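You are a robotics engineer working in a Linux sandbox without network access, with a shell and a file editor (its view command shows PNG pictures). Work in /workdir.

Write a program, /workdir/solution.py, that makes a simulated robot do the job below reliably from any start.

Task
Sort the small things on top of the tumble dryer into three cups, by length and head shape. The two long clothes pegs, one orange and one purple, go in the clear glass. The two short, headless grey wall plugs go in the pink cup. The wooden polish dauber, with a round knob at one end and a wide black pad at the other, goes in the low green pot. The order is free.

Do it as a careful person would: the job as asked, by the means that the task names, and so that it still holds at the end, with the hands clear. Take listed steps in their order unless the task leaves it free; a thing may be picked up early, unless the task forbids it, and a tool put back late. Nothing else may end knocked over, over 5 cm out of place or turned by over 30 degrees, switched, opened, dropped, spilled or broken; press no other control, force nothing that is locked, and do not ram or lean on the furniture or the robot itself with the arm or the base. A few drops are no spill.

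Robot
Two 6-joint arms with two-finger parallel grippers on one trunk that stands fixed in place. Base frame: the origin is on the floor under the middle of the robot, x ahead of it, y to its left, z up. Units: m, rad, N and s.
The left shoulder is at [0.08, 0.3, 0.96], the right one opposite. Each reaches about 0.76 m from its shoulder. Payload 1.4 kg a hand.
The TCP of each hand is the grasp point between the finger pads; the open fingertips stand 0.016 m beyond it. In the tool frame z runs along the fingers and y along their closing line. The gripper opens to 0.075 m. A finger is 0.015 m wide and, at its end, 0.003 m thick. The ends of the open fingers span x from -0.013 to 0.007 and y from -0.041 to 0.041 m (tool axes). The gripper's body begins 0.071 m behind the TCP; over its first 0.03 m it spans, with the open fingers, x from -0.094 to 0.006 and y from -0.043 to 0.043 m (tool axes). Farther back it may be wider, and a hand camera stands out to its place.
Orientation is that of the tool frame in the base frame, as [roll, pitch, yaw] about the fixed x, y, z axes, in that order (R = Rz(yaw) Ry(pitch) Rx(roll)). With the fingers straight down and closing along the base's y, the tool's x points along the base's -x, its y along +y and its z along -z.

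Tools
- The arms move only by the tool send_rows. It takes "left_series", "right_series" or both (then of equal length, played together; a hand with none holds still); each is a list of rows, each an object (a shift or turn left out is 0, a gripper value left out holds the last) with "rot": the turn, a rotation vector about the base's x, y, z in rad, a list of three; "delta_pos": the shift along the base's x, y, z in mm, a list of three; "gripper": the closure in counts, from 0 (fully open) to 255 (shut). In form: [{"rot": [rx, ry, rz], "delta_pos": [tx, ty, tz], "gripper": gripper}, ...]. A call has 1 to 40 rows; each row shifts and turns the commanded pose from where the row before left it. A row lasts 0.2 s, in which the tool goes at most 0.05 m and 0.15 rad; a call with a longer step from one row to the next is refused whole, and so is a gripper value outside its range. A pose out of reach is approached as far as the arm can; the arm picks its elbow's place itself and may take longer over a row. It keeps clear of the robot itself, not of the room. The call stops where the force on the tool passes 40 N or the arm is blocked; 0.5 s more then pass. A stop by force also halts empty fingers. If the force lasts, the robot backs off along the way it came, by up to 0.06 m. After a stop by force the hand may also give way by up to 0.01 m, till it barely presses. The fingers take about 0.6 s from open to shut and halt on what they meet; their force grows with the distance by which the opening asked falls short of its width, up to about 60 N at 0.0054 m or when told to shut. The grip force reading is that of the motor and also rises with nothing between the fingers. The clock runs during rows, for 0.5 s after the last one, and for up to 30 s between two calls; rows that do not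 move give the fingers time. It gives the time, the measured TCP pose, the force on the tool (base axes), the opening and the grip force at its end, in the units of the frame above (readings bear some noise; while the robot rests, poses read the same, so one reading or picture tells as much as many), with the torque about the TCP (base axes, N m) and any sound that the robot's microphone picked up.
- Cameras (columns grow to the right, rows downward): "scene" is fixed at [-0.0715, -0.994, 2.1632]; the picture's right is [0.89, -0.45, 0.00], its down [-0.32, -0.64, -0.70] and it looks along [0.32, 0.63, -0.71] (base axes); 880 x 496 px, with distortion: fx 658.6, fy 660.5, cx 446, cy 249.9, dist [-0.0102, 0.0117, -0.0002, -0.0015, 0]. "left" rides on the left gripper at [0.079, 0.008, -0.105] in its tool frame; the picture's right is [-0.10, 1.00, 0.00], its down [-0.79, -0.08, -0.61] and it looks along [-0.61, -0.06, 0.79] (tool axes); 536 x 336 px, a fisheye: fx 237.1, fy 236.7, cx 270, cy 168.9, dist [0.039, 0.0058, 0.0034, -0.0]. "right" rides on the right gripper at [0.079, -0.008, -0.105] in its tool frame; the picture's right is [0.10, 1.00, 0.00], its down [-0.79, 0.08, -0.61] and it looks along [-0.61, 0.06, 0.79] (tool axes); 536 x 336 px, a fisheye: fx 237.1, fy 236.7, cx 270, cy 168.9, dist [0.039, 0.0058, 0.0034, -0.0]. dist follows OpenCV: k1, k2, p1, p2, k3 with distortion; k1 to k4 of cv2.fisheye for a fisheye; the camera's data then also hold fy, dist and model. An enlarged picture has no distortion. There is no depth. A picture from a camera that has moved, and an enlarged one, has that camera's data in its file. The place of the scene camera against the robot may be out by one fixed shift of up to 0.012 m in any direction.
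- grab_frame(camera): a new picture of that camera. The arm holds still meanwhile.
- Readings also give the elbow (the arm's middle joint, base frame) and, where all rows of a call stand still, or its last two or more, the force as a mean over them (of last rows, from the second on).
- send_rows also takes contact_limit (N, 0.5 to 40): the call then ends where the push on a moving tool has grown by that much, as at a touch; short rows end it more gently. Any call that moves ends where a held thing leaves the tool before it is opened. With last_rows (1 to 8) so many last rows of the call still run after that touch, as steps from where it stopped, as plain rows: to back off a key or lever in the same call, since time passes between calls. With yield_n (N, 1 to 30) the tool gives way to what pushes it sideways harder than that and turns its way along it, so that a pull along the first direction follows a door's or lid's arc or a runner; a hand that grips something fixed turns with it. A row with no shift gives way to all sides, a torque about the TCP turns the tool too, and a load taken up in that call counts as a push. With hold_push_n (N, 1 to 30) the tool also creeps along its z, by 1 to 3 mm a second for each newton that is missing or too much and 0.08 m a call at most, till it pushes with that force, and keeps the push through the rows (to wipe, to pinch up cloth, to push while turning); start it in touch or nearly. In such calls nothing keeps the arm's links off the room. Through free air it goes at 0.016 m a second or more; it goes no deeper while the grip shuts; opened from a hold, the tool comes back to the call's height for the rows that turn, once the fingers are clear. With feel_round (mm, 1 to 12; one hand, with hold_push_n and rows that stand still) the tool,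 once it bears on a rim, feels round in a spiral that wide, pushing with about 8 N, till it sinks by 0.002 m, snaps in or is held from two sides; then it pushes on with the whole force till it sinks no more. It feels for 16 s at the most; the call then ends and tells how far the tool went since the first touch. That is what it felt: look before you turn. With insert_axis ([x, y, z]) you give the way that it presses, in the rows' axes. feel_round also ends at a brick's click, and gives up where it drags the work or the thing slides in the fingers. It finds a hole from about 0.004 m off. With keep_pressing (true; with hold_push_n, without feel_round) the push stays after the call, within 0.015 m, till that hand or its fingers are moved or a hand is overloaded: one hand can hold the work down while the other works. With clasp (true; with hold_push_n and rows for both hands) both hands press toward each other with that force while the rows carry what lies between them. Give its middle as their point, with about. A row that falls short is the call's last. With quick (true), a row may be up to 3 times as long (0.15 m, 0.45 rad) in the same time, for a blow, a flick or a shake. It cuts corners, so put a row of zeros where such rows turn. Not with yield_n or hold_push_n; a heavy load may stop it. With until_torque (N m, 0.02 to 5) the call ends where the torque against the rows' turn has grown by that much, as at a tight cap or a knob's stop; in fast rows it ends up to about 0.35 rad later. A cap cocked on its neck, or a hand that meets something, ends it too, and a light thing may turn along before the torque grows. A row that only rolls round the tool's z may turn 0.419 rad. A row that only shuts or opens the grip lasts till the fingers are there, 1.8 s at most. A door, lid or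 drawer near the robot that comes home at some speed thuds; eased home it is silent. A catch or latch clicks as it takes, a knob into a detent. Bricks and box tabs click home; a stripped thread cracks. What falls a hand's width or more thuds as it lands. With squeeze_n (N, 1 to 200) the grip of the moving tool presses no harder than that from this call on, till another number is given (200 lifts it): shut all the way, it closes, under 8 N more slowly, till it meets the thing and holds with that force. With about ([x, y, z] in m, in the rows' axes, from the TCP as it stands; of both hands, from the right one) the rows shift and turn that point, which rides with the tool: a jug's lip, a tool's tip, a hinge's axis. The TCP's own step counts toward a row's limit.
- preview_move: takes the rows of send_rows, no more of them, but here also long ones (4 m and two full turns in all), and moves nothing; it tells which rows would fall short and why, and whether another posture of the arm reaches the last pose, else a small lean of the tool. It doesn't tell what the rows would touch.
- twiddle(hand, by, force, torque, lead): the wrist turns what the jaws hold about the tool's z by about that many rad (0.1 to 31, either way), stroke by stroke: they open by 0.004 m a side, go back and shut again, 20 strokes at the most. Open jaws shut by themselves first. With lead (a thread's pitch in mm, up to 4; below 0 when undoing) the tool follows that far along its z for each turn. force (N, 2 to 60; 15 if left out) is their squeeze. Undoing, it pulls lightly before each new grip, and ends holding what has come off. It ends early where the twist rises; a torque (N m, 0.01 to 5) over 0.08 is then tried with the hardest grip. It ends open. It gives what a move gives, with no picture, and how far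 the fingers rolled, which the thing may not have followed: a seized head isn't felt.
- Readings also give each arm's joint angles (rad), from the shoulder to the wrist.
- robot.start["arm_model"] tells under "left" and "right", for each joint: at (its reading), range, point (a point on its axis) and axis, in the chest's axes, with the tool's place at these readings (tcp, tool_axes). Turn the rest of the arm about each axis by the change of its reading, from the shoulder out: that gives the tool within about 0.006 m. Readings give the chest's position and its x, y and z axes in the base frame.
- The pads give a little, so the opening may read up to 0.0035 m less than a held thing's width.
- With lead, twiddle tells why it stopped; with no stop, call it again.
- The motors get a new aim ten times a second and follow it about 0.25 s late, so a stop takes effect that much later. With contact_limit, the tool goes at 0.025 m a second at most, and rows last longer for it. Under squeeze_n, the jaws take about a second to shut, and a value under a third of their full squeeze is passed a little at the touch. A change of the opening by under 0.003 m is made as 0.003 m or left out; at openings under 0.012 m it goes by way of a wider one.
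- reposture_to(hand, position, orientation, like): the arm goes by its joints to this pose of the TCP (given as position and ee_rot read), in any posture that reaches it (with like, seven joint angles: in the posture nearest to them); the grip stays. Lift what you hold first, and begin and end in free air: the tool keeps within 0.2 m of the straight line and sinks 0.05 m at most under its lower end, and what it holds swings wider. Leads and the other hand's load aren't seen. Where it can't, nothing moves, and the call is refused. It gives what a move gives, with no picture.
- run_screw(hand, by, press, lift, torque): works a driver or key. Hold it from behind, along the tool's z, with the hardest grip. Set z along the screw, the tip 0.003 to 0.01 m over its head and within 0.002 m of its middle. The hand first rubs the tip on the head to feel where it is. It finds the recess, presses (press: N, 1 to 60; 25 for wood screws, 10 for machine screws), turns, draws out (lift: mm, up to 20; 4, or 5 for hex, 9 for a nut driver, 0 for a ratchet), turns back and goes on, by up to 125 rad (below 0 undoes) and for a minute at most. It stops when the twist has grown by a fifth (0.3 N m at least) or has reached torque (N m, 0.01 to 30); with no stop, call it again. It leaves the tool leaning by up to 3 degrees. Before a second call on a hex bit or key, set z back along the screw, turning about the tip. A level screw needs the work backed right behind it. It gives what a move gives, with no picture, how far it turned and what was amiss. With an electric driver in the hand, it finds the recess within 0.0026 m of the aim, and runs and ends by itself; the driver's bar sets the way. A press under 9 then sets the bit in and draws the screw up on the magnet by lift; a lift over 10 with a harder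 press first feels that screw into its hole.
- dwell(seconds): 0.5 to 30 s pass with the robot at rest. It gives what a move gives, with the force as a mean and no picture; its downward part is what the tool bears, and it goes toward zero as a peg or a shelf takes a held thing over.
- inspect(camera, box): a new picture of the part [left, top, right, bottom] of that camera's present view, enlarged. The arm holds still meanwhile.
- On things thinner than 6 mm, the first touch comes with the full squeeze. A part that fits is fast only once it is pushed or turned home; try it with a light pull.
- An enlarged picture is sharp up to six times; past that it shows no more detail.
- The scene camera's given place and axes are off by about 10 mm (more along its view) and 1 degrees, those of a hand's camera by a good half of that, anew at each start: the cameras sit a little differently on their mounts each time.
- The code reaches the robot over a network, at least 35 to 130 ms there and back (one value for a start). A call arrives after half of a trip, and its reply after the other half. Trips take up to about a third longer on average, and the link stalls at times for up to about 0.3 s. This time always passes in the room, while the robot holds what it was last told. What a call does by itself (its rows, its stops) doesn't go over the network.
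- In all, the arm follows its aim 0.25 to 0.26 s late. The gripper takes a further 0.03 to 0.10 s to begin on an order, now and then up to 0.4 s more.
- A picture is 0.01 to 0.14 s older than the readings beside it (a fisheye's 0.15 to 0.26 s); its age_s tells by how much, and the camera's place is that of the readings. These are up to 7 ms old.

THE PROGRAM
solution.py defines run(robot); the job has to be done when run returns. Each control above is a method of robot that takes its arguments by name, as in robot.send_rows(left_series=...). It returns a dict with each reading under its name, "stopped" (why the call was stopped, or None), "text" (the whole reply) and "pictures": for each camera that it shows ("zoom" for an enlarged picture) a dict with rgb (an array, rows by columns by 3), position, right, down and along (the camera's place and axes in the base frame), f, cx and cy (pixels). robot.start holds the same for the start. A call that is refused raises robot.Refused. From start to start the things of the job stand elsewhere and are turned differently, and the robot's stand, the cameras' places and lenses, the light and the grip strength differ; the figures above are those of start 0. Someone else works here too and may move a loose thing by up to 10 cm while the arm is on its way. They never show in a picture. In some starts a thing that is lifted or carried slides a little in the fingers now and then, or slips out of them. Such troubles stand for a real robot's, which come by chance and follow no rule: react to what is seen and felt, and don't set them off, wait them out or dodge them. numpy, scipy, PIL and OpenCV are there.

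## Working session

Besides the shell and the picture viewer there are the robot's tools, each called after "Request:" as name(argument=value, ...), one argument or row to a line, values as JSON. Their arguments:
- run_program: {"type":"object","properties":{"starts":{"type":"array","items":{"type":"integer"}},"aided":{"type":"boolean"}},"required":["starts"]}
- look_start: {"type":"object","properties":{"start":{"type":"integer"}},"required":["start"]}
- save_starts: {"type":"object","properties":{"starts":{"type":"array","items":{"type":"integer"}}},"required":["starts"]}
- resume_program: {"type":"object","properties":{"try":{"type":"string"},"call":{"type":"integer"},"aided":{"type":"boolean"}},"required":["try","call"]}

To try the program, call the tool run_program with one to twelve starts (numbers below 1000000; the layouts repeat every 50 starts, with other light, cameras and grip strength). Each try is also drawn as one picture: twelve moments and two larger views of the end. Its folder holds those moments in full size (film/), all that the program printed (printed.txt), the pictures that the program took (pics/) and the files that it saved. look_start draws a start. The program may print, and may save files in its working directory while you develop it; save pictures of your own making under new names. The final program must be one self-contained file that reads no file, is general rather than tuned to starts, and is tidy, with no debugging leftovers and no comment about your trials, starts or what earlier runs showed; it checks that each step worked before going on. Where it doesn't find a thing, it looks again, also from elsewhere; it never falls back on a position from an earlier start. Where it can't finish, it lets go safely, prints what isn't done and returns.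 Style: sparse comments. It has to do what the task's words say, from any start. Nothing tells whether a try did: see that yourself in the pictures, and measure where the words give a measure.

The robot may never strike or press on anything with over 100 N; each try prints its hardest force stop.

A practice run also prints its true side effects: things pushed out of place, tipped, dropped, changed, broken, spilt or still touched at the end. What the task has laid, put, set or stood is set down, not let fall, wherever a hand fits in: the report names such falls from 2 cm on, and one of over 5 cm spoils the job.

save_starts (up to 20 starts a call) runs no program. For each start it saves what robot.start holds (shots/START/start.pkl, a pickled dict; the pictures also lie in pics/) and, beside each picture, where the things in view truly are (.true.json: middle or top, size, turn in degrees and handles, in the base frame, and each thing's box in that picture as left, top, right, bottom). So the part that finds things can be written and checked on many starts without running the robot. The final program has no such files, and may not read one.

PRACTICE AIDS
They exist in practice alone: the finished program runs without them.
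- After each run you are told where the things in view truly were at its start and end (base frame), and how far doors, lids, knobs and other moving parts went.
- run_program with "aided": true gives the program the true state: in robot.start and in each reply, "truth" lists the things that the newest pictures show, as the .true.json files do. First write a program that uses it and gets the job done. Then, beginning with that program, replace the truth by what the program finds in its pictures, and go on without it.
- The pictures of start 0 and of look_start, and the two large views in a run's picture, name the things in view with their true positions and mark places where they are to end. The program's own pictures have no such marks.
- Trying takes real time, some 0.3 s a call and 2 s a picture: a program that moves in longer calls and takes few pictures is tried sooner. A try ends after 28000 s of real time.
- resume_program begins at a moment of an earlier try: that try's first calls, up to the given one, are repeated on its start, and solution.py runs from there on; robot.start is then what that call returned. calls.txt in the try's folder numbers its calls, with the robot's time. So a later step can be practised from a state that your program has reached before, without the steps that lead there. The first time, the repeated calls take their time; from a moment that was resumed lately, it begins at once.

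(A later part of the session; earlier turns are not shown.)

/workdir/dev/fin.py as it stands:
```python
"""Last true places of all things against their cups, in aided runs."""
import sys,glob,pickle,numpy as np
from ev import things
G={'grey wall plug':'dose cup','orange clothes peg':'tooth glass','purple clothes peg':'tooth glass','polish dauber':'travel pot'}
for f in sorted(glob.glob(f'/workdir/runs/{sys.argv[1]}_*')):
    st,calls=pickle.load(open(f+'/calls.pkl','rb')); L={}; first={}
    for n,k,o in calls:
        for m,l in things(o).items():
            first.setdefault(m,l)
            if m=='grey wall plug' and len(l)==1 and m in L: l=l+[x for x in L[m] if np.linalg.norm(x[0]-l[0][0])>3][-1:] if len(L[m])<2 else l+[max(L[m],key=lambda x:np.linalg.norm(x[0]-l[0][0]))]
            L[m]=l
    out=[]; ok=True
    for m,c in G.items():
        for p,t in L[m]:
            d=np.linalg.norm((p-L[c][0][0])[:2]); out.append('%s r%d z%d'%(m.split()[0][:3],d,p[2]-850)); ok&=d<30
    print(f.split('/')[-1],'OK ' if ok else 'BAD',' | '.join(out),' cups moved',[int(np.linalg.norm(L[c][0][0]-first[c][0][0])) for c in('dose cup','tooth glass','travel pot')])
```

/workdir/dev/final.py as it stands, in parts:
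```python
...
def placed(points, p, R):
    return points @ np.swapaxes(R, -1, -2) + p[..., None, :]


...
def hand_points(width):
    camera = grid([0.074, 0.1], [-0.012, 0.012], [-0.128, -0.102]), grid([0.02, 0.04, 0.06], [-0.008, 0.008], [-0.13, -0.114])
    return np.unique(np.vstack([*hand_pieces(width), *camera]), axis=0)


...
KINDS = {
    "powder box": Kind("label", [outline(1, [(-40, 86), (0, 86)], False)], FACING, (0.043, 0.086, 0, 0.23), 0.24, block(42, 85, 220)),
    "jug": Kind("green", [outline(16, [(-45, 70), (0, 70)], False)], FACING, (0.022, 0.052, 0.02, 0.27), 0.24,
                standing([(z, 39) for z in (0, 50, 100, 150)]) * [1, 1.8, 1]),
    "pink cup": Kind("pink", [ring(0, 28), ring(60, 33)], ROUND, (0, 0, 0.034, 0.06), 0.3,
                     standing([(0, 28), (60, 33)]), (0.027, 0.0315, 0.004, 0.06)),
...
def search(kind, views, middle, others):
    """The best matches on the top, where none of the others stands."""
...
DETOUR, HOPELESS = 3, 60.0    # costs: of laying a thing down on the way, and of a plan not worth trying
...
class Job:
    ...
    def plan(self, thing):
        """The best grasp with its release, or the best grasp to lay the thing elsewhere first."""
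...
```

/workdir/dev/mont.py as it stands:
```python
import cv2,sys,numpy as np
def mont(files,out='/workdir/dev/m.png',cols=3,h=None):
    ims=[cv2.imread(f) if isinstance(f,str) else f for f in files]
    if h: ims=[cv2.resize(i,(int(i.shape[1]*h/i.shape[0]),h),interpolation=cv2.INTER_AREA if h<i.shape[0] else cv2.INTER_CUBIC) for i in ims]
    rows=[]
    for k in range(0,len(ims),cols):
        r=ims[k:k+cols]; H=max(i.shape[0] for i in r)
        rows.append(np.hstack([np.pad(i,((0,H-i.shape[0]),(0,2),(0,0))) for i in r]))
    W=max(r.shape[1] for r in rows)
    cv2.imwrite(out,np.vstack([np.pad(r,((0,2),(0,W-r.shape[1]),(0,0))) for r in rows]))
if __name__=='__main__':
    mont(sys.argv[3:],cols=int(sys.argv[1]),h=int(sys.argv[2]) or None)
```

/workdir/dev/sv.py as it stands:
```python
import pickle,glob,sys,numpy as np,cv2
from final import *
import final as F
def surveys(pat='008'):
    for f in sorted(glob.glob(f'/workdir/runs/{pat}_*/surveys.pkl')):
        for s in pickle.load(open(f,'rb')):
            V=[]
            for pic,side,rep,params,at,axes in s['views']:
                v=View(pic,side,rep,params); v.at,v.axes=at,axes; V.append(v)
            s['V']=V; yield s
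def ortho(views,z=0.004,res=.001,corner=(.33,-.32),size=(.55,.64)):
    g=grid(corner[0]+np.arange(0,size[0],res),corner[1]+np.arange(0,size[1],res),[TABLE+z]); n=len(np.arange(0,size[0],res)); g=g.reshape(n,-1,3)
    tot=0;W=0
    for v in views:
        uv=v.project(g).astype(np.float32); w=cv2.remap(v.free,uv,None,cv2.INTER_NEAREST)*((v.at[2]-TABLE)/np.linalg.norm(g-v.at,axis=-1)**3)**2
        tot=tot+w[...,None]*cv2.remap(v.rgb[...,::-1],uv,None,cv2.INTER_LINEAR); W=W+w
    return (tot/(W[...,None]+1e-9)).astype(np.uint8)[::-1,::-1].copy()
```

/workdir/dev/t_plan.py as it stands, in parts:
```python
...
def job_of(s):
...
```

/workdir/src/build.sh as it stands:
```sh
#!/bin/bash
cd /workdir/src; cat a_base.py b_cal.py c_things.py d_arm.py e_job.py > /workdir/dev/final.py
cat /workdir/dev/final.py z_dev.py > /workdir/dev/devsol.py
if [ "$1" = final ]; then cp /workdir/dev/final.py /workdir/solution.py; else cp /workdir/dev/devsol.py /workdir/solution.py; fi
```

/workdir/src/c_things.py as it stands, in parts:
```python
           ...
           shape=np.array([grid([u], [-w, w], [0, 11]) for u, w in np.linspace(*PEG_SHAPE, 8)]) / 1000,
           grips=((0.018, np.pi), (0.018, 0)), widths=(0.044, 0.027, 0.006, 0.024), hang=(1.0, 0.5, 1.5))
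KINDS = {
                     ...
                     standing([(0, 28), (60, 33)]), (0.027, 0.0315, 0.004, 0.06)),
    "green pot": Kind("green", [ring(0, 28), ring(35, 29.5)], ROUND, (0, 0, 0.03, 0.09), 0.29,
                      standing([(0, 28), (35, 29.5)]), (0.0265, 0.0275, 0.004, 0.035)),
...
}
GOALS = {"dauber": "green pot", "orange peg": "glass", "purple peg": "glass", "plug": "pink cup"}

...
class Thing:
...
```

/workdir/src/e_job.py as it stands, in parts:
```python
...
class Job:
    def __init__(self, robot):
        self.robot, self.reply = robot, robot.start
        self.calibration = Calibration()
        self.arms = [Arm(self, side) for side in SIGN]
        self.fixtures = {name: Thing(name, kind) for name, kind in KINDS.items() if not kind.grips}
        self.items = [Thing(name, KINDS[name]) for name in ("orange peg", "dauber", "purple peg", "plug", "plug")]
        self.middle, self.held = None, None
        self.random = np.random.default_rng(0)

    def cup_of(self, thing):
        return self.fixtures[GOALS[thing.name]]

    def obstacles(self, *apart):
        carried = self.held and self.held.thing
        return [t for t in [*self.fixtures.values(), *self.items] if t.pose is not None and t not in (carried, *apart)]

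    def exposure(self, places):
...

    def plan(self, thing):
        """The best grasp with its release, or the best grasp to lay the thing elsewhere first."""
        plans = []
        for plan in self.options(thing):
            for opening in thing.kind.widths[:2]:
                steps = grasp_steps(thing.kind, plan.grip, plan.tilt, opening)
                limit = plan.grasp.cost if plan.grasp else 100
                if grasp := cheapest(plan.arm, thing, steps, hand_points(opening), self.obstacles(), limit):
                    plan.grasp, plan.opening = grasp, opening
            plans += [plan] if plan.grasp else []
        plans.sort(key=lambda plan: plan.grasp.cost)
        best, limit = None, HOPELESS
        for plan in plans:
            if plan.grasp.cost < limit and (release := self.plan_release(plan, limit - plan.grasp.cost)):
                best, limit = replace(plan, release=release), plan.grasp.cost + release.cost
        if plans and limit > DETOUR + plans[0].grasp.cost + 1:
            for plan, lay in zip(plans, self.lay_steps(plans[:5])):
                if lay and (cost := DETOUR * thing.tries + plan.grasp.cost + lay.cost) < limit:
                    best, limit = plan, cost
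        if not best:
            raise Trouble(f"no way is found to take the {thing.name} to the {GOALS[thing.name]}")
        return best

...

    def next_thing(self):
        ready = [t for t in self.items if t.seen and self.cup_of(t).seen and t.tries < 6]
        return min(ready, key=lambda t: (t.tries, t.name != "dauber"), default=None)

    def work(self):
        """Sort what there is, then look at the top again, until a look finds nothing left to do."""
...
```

```bash
cd /workdir/dev; python fin.py 017; python mont.py 2 420 ../runs/016_start48/pics/{171,173}_right.png ../runs/016_start48/pics/{089,092}_right.png; sed -n 140,162p ../runs/016_start48/calls.txt; cat ../runs/016_start48/pics/173_right.json; grep -h "PLAN\|TROUBLE\|STOCK" ../runs/017_start42/log.txt | cut -c1-330
```

```text
017_start42 OK  gre r11 z8 | gre r5 z8 | ora r13 z42 | pur r3 z37 | pol r2 z46  cups moved [1, 0, 0]
017_start48 OK  gre r5 z8 | gre r11 z8 | ora r5 z37 | pur r6 z49 | pol r6 z46  cups moved [3, 0, 0]
140 257.6 s send_rows
141 260.7 s send_rows
142 261.7 s send_rows
143 261.7 s grab_frame
144 264.1 s send_rows
145 264.1 s grab_frame
146 265.3 s send_rows
147 266.9 s send_rows
148 269.8 s send_rows
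149 271.9 s send_rows
150 274.0 s send_rows
151 276.0 s send_rows
152 277.9 s send_rows
153 279.9 s send_rows
154 280.8 s send_rows
155 282.4 s send_rows
156 284.1 s send_rows
157 287.3 s send_rows
158 290.0 s send_rows
159 291.6 s send_rows
160 291.6 s grab_frame
161 293.6 s send_rows
162 293.6 s grab_frame
{"position": [0.4138, -0.233, 0.9237], "right": [-0.3036, 0.937, -0.1731], "down": [0.046, 0.1959, 0.9795], "along": [0.9517, 0.2894, -0.1026], "f": 237.1, "cx": 270.0, "cy": 168.9, "fy": 236.7, "dist": [0.039, 0.0058, 0.0034, -0.0], "model": "fisheye", "age_s": 0.211}STOCK @26 powder box [ 872 -119    5] | jug [851  90   0] | pink cup [684 156   0] | green pot [559 -51   0] | glass [ 610 -166    0] | salt [ 780 -293    2] | orange peg [ 442 -320  195] | dauber [ 489 -141    0] | purple peg [ 504 -315  268] | plug [563 230 132] | plug [625 -30 100]
STOCK @26 powder box [ 876 -120    5] | jug [854  89   0] | pink cup [685 157   0] | green pot [559 -50   0] | glass [ 614 -166    0] | salt [ 784 -295    2] | orange peg [ 441 -322  195] | dauber [ 489 -141    0] | purple peg [ 505 -316  268] | plug [565 230 134] | plug [627 -32 104]
PLAN @26 dauber right tilt 34 0 open 0.058 cost 1.7 rel 0.8 tilt 37 z 81 foot 4
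PLAN @45 orange peg right tilt -0 0.018 open 0.044 cost 2.3 None
TROUBLE the orange peg is not seen in its place
STOCK @73 powder box [ 876 -120    5] | jug [853  89  -5] | pink cup [685 157   0] | green pot [559 -51   0] | glass [ 613 -167    0] | salt [ 778 -294    2] | orange peg [ 455 -248  178] | dauber None* | purple peg [ 506 -316  268] | plug [565 231 134] | plug [627 -32  97]
PLAN @73 purple peg right tilt 26 0.018 open 0.044 cost 0.8 rel 4.4 tilt 74 z 95 foot 47
PLAN @92 plug left tilt 17 -0.006 open 0.034 cost 0.5 rel 2.6 tilt 52 z 52 foot 26
PLAN @114 plug left tilt 50 -0.006 open 0.034 cost 35.7 rel 3.4 tilt 52 z 52 foot 36
PLAN @135 orange peg right tilt -0 0.018 open 0.044 cost 0.2 None
STOCK @177 powder box [ 876 -121    5] | jug [855  88  -2] | pink cup [687 156   0] | green pot [559 -52   0] | glass [ 613 -167    0] | salt [ 778 -296    2] | orange peg [ 479 -264  102] | dauber None* | purple peg None* | plug None* | plug None*
PLAN @177 orange peg right tilt -17 0.018 open 0.044 cost 0.5 rel 1.4 tilt 46 z 81 foot 22
STOCK @220 powder box [ 876 -121    5] | jug [853  91  -7] | pink cup [687 157   0] | green pot [559 -52   0] | glass [ 614 -167    0] | salt [ 784 -297    2] | orange peg None* | dauber None* | purple peg None* | plug None* | plug None*
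```

View /workdir/dev/m.png

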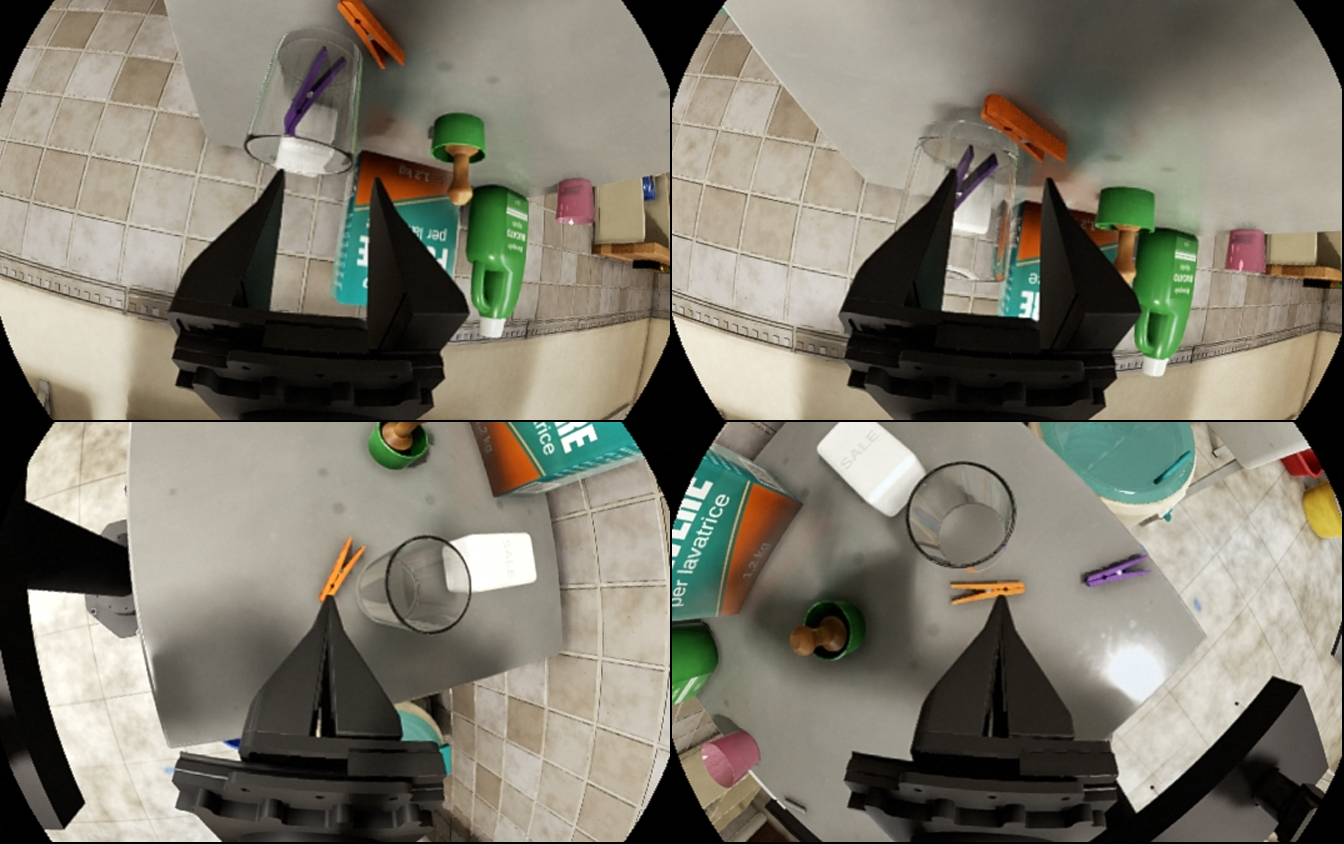

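```bash
cd /workdir/dev; ls -t *.py | head -20; cat t24.py; echo ------; cat t33.py; ls ../shots | wc -l
```

```text
devsol.py
final.py
final_v016.py
hang2.py
hang.py
crop.py
cups.py
v014.py
prev.py
e4.py
sl3.py
fin.py
v013.py
e3.py
t34.py
t33.py
e2.py
t32.py
e1.py
t31.py
"""Monte Carlo: a thing is moved 3-10 cm; is there a grasp?"""
from t_plan import *
rng=np.random.default_rng(int(sys.argv[1])); n=0; bad=[]; C=[]
for s in range(int(sys.argv[1]),int(sys.argv[2])):
    if s==11: continue
    j=job_of(s)
    for name,off in(('salt',(.09,-.16)),('powder box',(.18,.02)),('jug',(.16,.23))): j.fixtures[name].pose=np.r_[j.middle+off+[.05,0],0]
    for t in j.items:
        if t.pose is None or j.cup_of(t).pose is None: continue
        p0=t.pose.copy()
        for _ in range(int(sys.argv[3])):
            while True:
                a=rng.uniform(0,7); t.pose=p0+np.r_[rng.uniform(.04,.1)*np.array([np.cos(a),np.sin(a)]),0 if t.kind.yaws==ROUND else rng.uniform(-.5,.5)]
                gap=clearance(placed(t.kind.shape.reshape(-1,3),*t.frame()),j.obstacles(t))
                if gap>.012 and np.abs(t.pose[:2]-j.middle).max()<HALF_TOP-.025: break
            n+=1; far=min(np.linalg.norm(t.pose[:2]-[.06,y]) for y in(.3,-.3))
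            try: p=j.plan(t); C.append((t.name,p.grasp.cost,p.release.cost if p.release else 99))
            except Trouble: bad.append('%d %s far %.0f gap %.0f'%(s,t.name[:3],far*1000,gap*1000))
        t.done=True; t.pose=None
print(n,len(bad),'relay',sum(c[2]==99 for c in C),'grasp>5',sum(c[1]>5 for c in C),' | '.join(bad))
------
"""Stock of recorded surveys with the present version against the truth."""
from sv import *
from rerun import NM
class R0: start={}
for pat in sys.argv[1:]:
  for s in surveys(pat):
    j=Job.__new__(Job); j.fixtures={n:Thing(n,k) for n,k in KINDS.items() if not k.grips}; j.items=[Thing(n,KINDS[n]) for n in("orange peg","dauber","purple peg","plug","plug")]; j.middle=s['middle']; j.held=None
    for v in s['V']: v.confine(s['middle'])
    j.take_stock(s['V']); out=[]
    cups=[c for n in('dose cup','travel pot','tooth glass') for c in s['true'].get(n,[])]
    for t in [*j.fixtures.values(),*j.items]:
        if t.name not in NM:
            if t.pose is None: out.append(t.name+' none')
            continue
        T=s['true'].get(NM[t.name],[])
        if t.kind.grips: T=[p for p in T if not any(np.linalg.norm(p[:2]-c[:2])<.035 for c in cups) and p[2]>.8]
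        if t.pose is None:
            if len(T)>sum(o.name==t.name and o.seen for o in j.items): out.append('%s MISSED %s%s'%(t.name,(T[0]*1000).round(),'*'*int(t.done)))
        elif min([np.linalg.norm(p[:2]-t.pose[:2]) for p in T]+[9])>.011: out.append('%s FALSE %s'%(t.name,(t.pose[:2]*1000).round()))
    print(s['run'],s['i'],*out,flush=True) if out else print('.',end='',flush=True)
39
```

```bash
cd /workdir/dev; export OMP_NUM_THREADS=1 OPENBLAS_NUM_THREADS=1; cat t_plan.py | head -30; grep -h "^PLAN" ../runs/01[0-7]_*/log.txt | python -c "
import sys,re,numpy as np
c=[(float(re.search(r'cost ([\d.]+)',l)[1]),l.split()[2]) for l in sys.stdin]
print(len(c),sorted(c)[-14:])"; (time python t24.py 0 20 3) 2>&1 | tail -5 & (python t24.py 20 40 3) 2>&1 | tail -3; wait
```

```text
import sys,pickle,json,glob,time
from final import *
np.set_printoptions(precision=2,suppress=True,linewidth=200)
NAMES={'glass':'tooth glass','pink cup':'pink dosing cup','green pot':'green travel pot','dauber':'polish dauber','orange peg':'orange clothes peg','purple peg':'purple clothes peg','plug':'grey wall plug'}
def truth(ths):
    T={}
    for th in ths:
        for t in th or []:
            p=t.get('centre',t.get('top')); n={'dose cup':'pink dosing cup','travel pot':'green travel pot'}.get(t['name'],t['name'])
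            if not any(np.hypot(p[0]-o['xy'][0],p[1]-o['xy'][1])<.012 for o in T.get(n,[])): t['xy']=np.array(p[:2]); T.setdefault(n,[]).append(t)
    return T
def tpose(name,t):
    a=np.radians(t['yaw'])
    if 'peg' in name: return np.r_[t['xy']+.0045*np.array([np.sin(a),-np.cos(a)]),a+np.pi]
    return np.r_[t['xy'],a+np.pi/2 if name=='plug' else 0]
class R0: pass
def job_of(s):
    r=R0(); r.start=pickle.load(open(f'/workdir/shots/{s}/start.pkl','rb'))
    T=truth([(lambda d: d if isinstance(d,list) else d.get('things',d.get('truth')))(json.load(open(f))) for f in glob.glob(f'/workdir/shots/{s}/**/*.true.json',recursive=True)])
    j=Job(r); k=0
    for t in [*j.fixtures.values(),*j.items]:
        if t.name in NAMES and NAMES[t.name] in T:
            L=T[NAMES[t.name]]; i=k if t.name=='plug' else 0; k+=t.name=='plug'
            if i<len(L): t.pose=tpose(t.name,L[i])
    w=T['tumble dryer water tank'][0]['xy']; j.middle=np.array([w[0]-.068+.3,w[1]-.198+.01])
    return j
if __name__=='__main__':
  for s in range(int(sys.argv[1]),int(sys.argv[2])):
    if s==11: continue
    j=job_of(s); out=[]; t0=time.time()
337 [(3.6, 'purple'), (3.8, 'dauber'), (4.1, 'dauber'), (4.7, 'dauber'), (5.7, 'plug'), (6.2, 'plug'), (6.4, 'dauber'), (7.8, 'dauber'), (7.9, 'purple'), (9.3, 'orange'), (12.1, 'dauber'), (14.4, 'dauber'), (23.5, 'purple'), (35.7, 'plug')]
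282 0 relay 58 grasp>5 8 

real	1m58.674s
user	1m56.889s
sys	0m0.715s
300 1 relay 71 grasp>5 7 30 dau far 766 gap 23
```

```bash
cd /workdir/dev; export OMP_NUM_THREADS=1 OPENBLAS_NUM_THREADS=1; cat > t35.py <<'EOF'
from t_plan import *
j=job_of(0); j.middle=np.array([.694,-.035])
P={'powder box':(876,-120,5),'jug':(854,89,0),'pink cup':(685,157,0),'green pot':(559,-50,0),'glass':(612,-166,0),'salt':(784,-295,2)}
f=lambda p:np.r_[p[0]/1000,p[1]/1000,np.radians(p[2])]
for n,p in P.items(): j.fixtures[n].pose=f(p)
for t,p in zip(j.items,[(441,-322,195),(489,-141,0),(505,-316,268),(565,230,134),(627,-32,100)]): t.pose=f(p)
for top in (.09,.035):
    KINDS['green pot'].solid=(0,0,.03,top)
    for dx in (-.004,0,.004):
      for a in (95,105):
        j.items[4].pose=f((627+1000*dx,-32,a)); j.items[4].tries=1
        try: p=j.plan(j.items[4]); print(top,dx,a,p.arm.side,round(np.degrees(p.tilt)),p.opening,round(p.grasp.cost,1),p.release and round(p.release.cost,1))
        except Trouble as e: print(top,dx,a,e)
EOF
python t35.py
```

```text
0.09 -0.004 95 no way is found to take the plug to the pink cup
0.09 -0.004 105 no way is found to take the plug to the pink cup
0.09 0 95 no way is found to take the plug to the pink cup
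0.09 0 105 no way is found to take the plug to the pink cup
0.09 0.004 95 no way is found to take the plug to the pink cup
0.09 0.004 105 no way is found to take the plug to the pink cup
0.035 -0.004 95 left 46 0.019 12.4 3.8
0.035 -0.004 105 left 46 0.019 11.6 3.8
0.035 0 95 left 46 0.019 14.3 3.8
0.035 0 105 left 46 0.019 13.2 3.8
0.035 0.004 95 left 49 0.019 15.8 3.9
0.035 0.004 105 left 49 0.019 13.3 3.9
```

```bash
cd /workdir/src; export OMP_NUM_THREADS=1 OPENBLAS_NUM_THREADS=1; mkdir -p ../dev/src016; cp *.py ../dev/src016/; cat ../dev/ed.py; PYTHONPATH=/workdir/dev python - <<'EOF'
def sub(f,a,b):
    s=open(f).read(); assert s.count(a)==1,(f,a,s.count(a)); open(f,'w').write(s.replace(a,b))
sub('c_things.py','hang=(1.0, 0.5, 1.5))','hang=(0.88, 0.3, 0.6))')
sub('c_things.py','(0, 0, 0.03, 0.09), 0.29','(0, 0, 0.03, 0.035), 0.29')
sub('c_things.py','GOALS = {','POTTED = replace(KINDS["dauber"], solid=(0, 0, 0.03, 0.09))\nGOALS = {')
sub('e_job.py','''        self.middle, self.held = None, None
''','''        self.dauber, self.middle, self.held = self.items[1], None, None
''')
sub('e_job.py','''    def obstacles(self, *apart):
        carried = self.held and self.held.thing
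        return [t for t in [*self.fixtures.values(), *self.items] if t.pose is not None and t not in (carried, *apart)]
''','''    def obstacles(self, *apart, potted=False):
        """What stands on the top. A dauber whose place is unknown is taken to stand in its pot."""
        things, carried = [*self.fixtures.values(), *self.items], self.held and self.held.thing
        if potted or self.dauber.pose is None:
            things[things.index(self.dauber)] = Thing("dauber", POTTED, self.cup_of(self.dauber).pose)
        return [t for t in things if t.pose is not None and t not in (carried, *apart)]
''')
sub('e_job.py','''    def plan(self, thing):
        """The best grasp with its release, or the best grasp to lay the thing elsewhere first."""
        plans = []
''','''    def grasps(self, thing, obstacles):
        """The ways to take a thing, the cheapest first."""
        plans = []
''')
sub('e_job.py','''hand_points(opening), self.obstacles(), limit):''','''hand_points(opening), obstacles, limit):''')
sub('e_job.py','''        plans.sort(key=lambda plan: plan.grasp.cost)
        best, limit = None, HOPELESS
''','''        return sorted(plans, key=lambda plan: plan.grasp.cost)

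    def plan(self, thing):
        """The best grasp with its release, or the best grasp to lay the thing elsewhere first."""
        plans, best, limit = self.grasps(thing, self.obstacles()), None, HOPELESS
''')
sub('e_job.py','''    # Doing
''','''    def pressing(self, thing):
        """Whether a thing will be harder to take once the dauber stands in its pot."""
        if thing is self.dauber or not self.dauber.seen:
            return False
        now, later = (self.grasps(thing, self.obstacles(potted=potted)) for potted in (False, True))
        return bool(now) and (not later or later[0].grasp.cost > now[0].grasp.cost + 2)

    def next_thing(self):
        """What has been tried least; the tall dauber first, unless another thing is pressing."""
        ready = [t for t in self.items if t.seen and self.cup_of(t).seen and t.tries < 6]
        return min(ready, key=lambda t: (t.tries - 2 * self.pressing(t), t is not self.dauber), default=None)

    # Doing
''')
sub('e_job.py','''    def next_thing(self):
        ready = [t for t in self.items if t.seen and self.cup_of(t).seen and t.tries < 6]
        return min(ready, key=lambda t: (t.tries, t.name != "dauber"), default=None)

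''','')
EOF
./build.sh; cd ../dev; cat > t36.py <<'EOF'
"""Plan whole jobs on the true layouts, old and new."""
import sys,re,importlib,time,numpy as np
import t_plan
M=importlib.import_module(sys.argv[1])
L42={'middle':(.694,-.035),'pink cup':(685,157,0),'green pot':(559,-51,0),'glass':(612,-166,0),'items':[(441,-322,195),(489,-141,0),(505,-316,268),(565,230,134),(628,-31,100)]}
L49={'middle':(.644,-.035),'pink cup':(634,96,0),'green pot':(725,85,0),'glass':(685,-99,0),'items':[(541,-88,136),(556,65,0),(439,-304,121),(493,1,77),(558,120,177)]}
f=lambda p:np.r_[p[0]/1000,p[1]/1000,np.radians(p[2])]
H=[];F=[];R=0;C=[]
for s in [*range(40),L42,L49]:
    if s==11: continue
    src=t_plan.job_of(0 if isinstance(s,dict) else s); j=M.Job(src.robot); j.middle=src.middle
    for a,b in zip([*j.fixtures.values(),*j.items],[*src.fixtures.values(),*src.items]): a.pose=b.pose
    if isinstance(s,dict):
        j.middle=np.array(s['middle'])
        for n in('pink cup','green pot','glass'): j.fixtures[n].pose=f(s[n])
        for t,p in zip(j.items,s['items']): t.pose=f(p)
        s=42 if s is L42 else 49
    for name,off in(('salt',(.09,-.16)),('powder box',(.18,.02)),('jug',(.16,.23))): j.fixtures[name].pose=np.r_[j.middle+off+[.05,0],0]
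    for t in [*j.fixtures.values(),*j.items]: t.seen=t.pose is not None
    out=[];t0=time.time();first=True
    while t:=j.next_thing():
        t.tries+=1
        if first and t.name!='dauber' and j.items[1].seen: out.append('FIRST '+t.name)
        first=False
        try:
            p=j.plan(t); C.append(p.grasp.cost)
            if p.grasp.cost>5: out.append('%s %.0f'%(t.name,p.grasp.cost))
            if not p.release: R+=1
            elif 'peg' in t.name:
                H.append(np.degrees(np.arccos(-p.release.R[2,2])-p.tilt)); F.append(1000*M.placed(p.load,p.release.p,p.release.R)[:,2].min())
        except M.Trouble as e: out.append(str(e))
        t.done,t.seen,t.pose=True,False,None
    if out: print(s,out,'%.1fs'%(time.time()-t0))
q=[0,10,50,90,100]
print(sys.argv[1],'plans',len(C),'relay',R,'hang',np.percentile(H,q).round(),'foot',np.percentile(F,q).round())
EOF
python t36.py final_v016 > o1.txt & python t36.py final > o2.txt; wait; cat o1.txt o2.txt
```

```text
def sub(f,a,b):
    s=open(f).read(); assert s.count(a)==1,(f,a,s.count(a)); open(f,'w').write(s.replace(a,b))
def between(f,a,b,new):
    s=open(f).read(); i=s.index(a); j=s.index(b,i) if b else len(s); open(f,'w').write(s[:i]+new+s[j:])
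42 ['no way is found to take the plug to the pink cup'] 2.7s
final_v016 plans 203 relay 11 hang [43. 49. 57. 72. 77.] foot [16. 18. 31. 47. 52.]
42 ['FIRST plug', 'plug 12'] 7.3s
final plans 204 relay 11 hang [43. 46. 54. 63. 66.] foot [16. 21. 33. 47. 52.]
```

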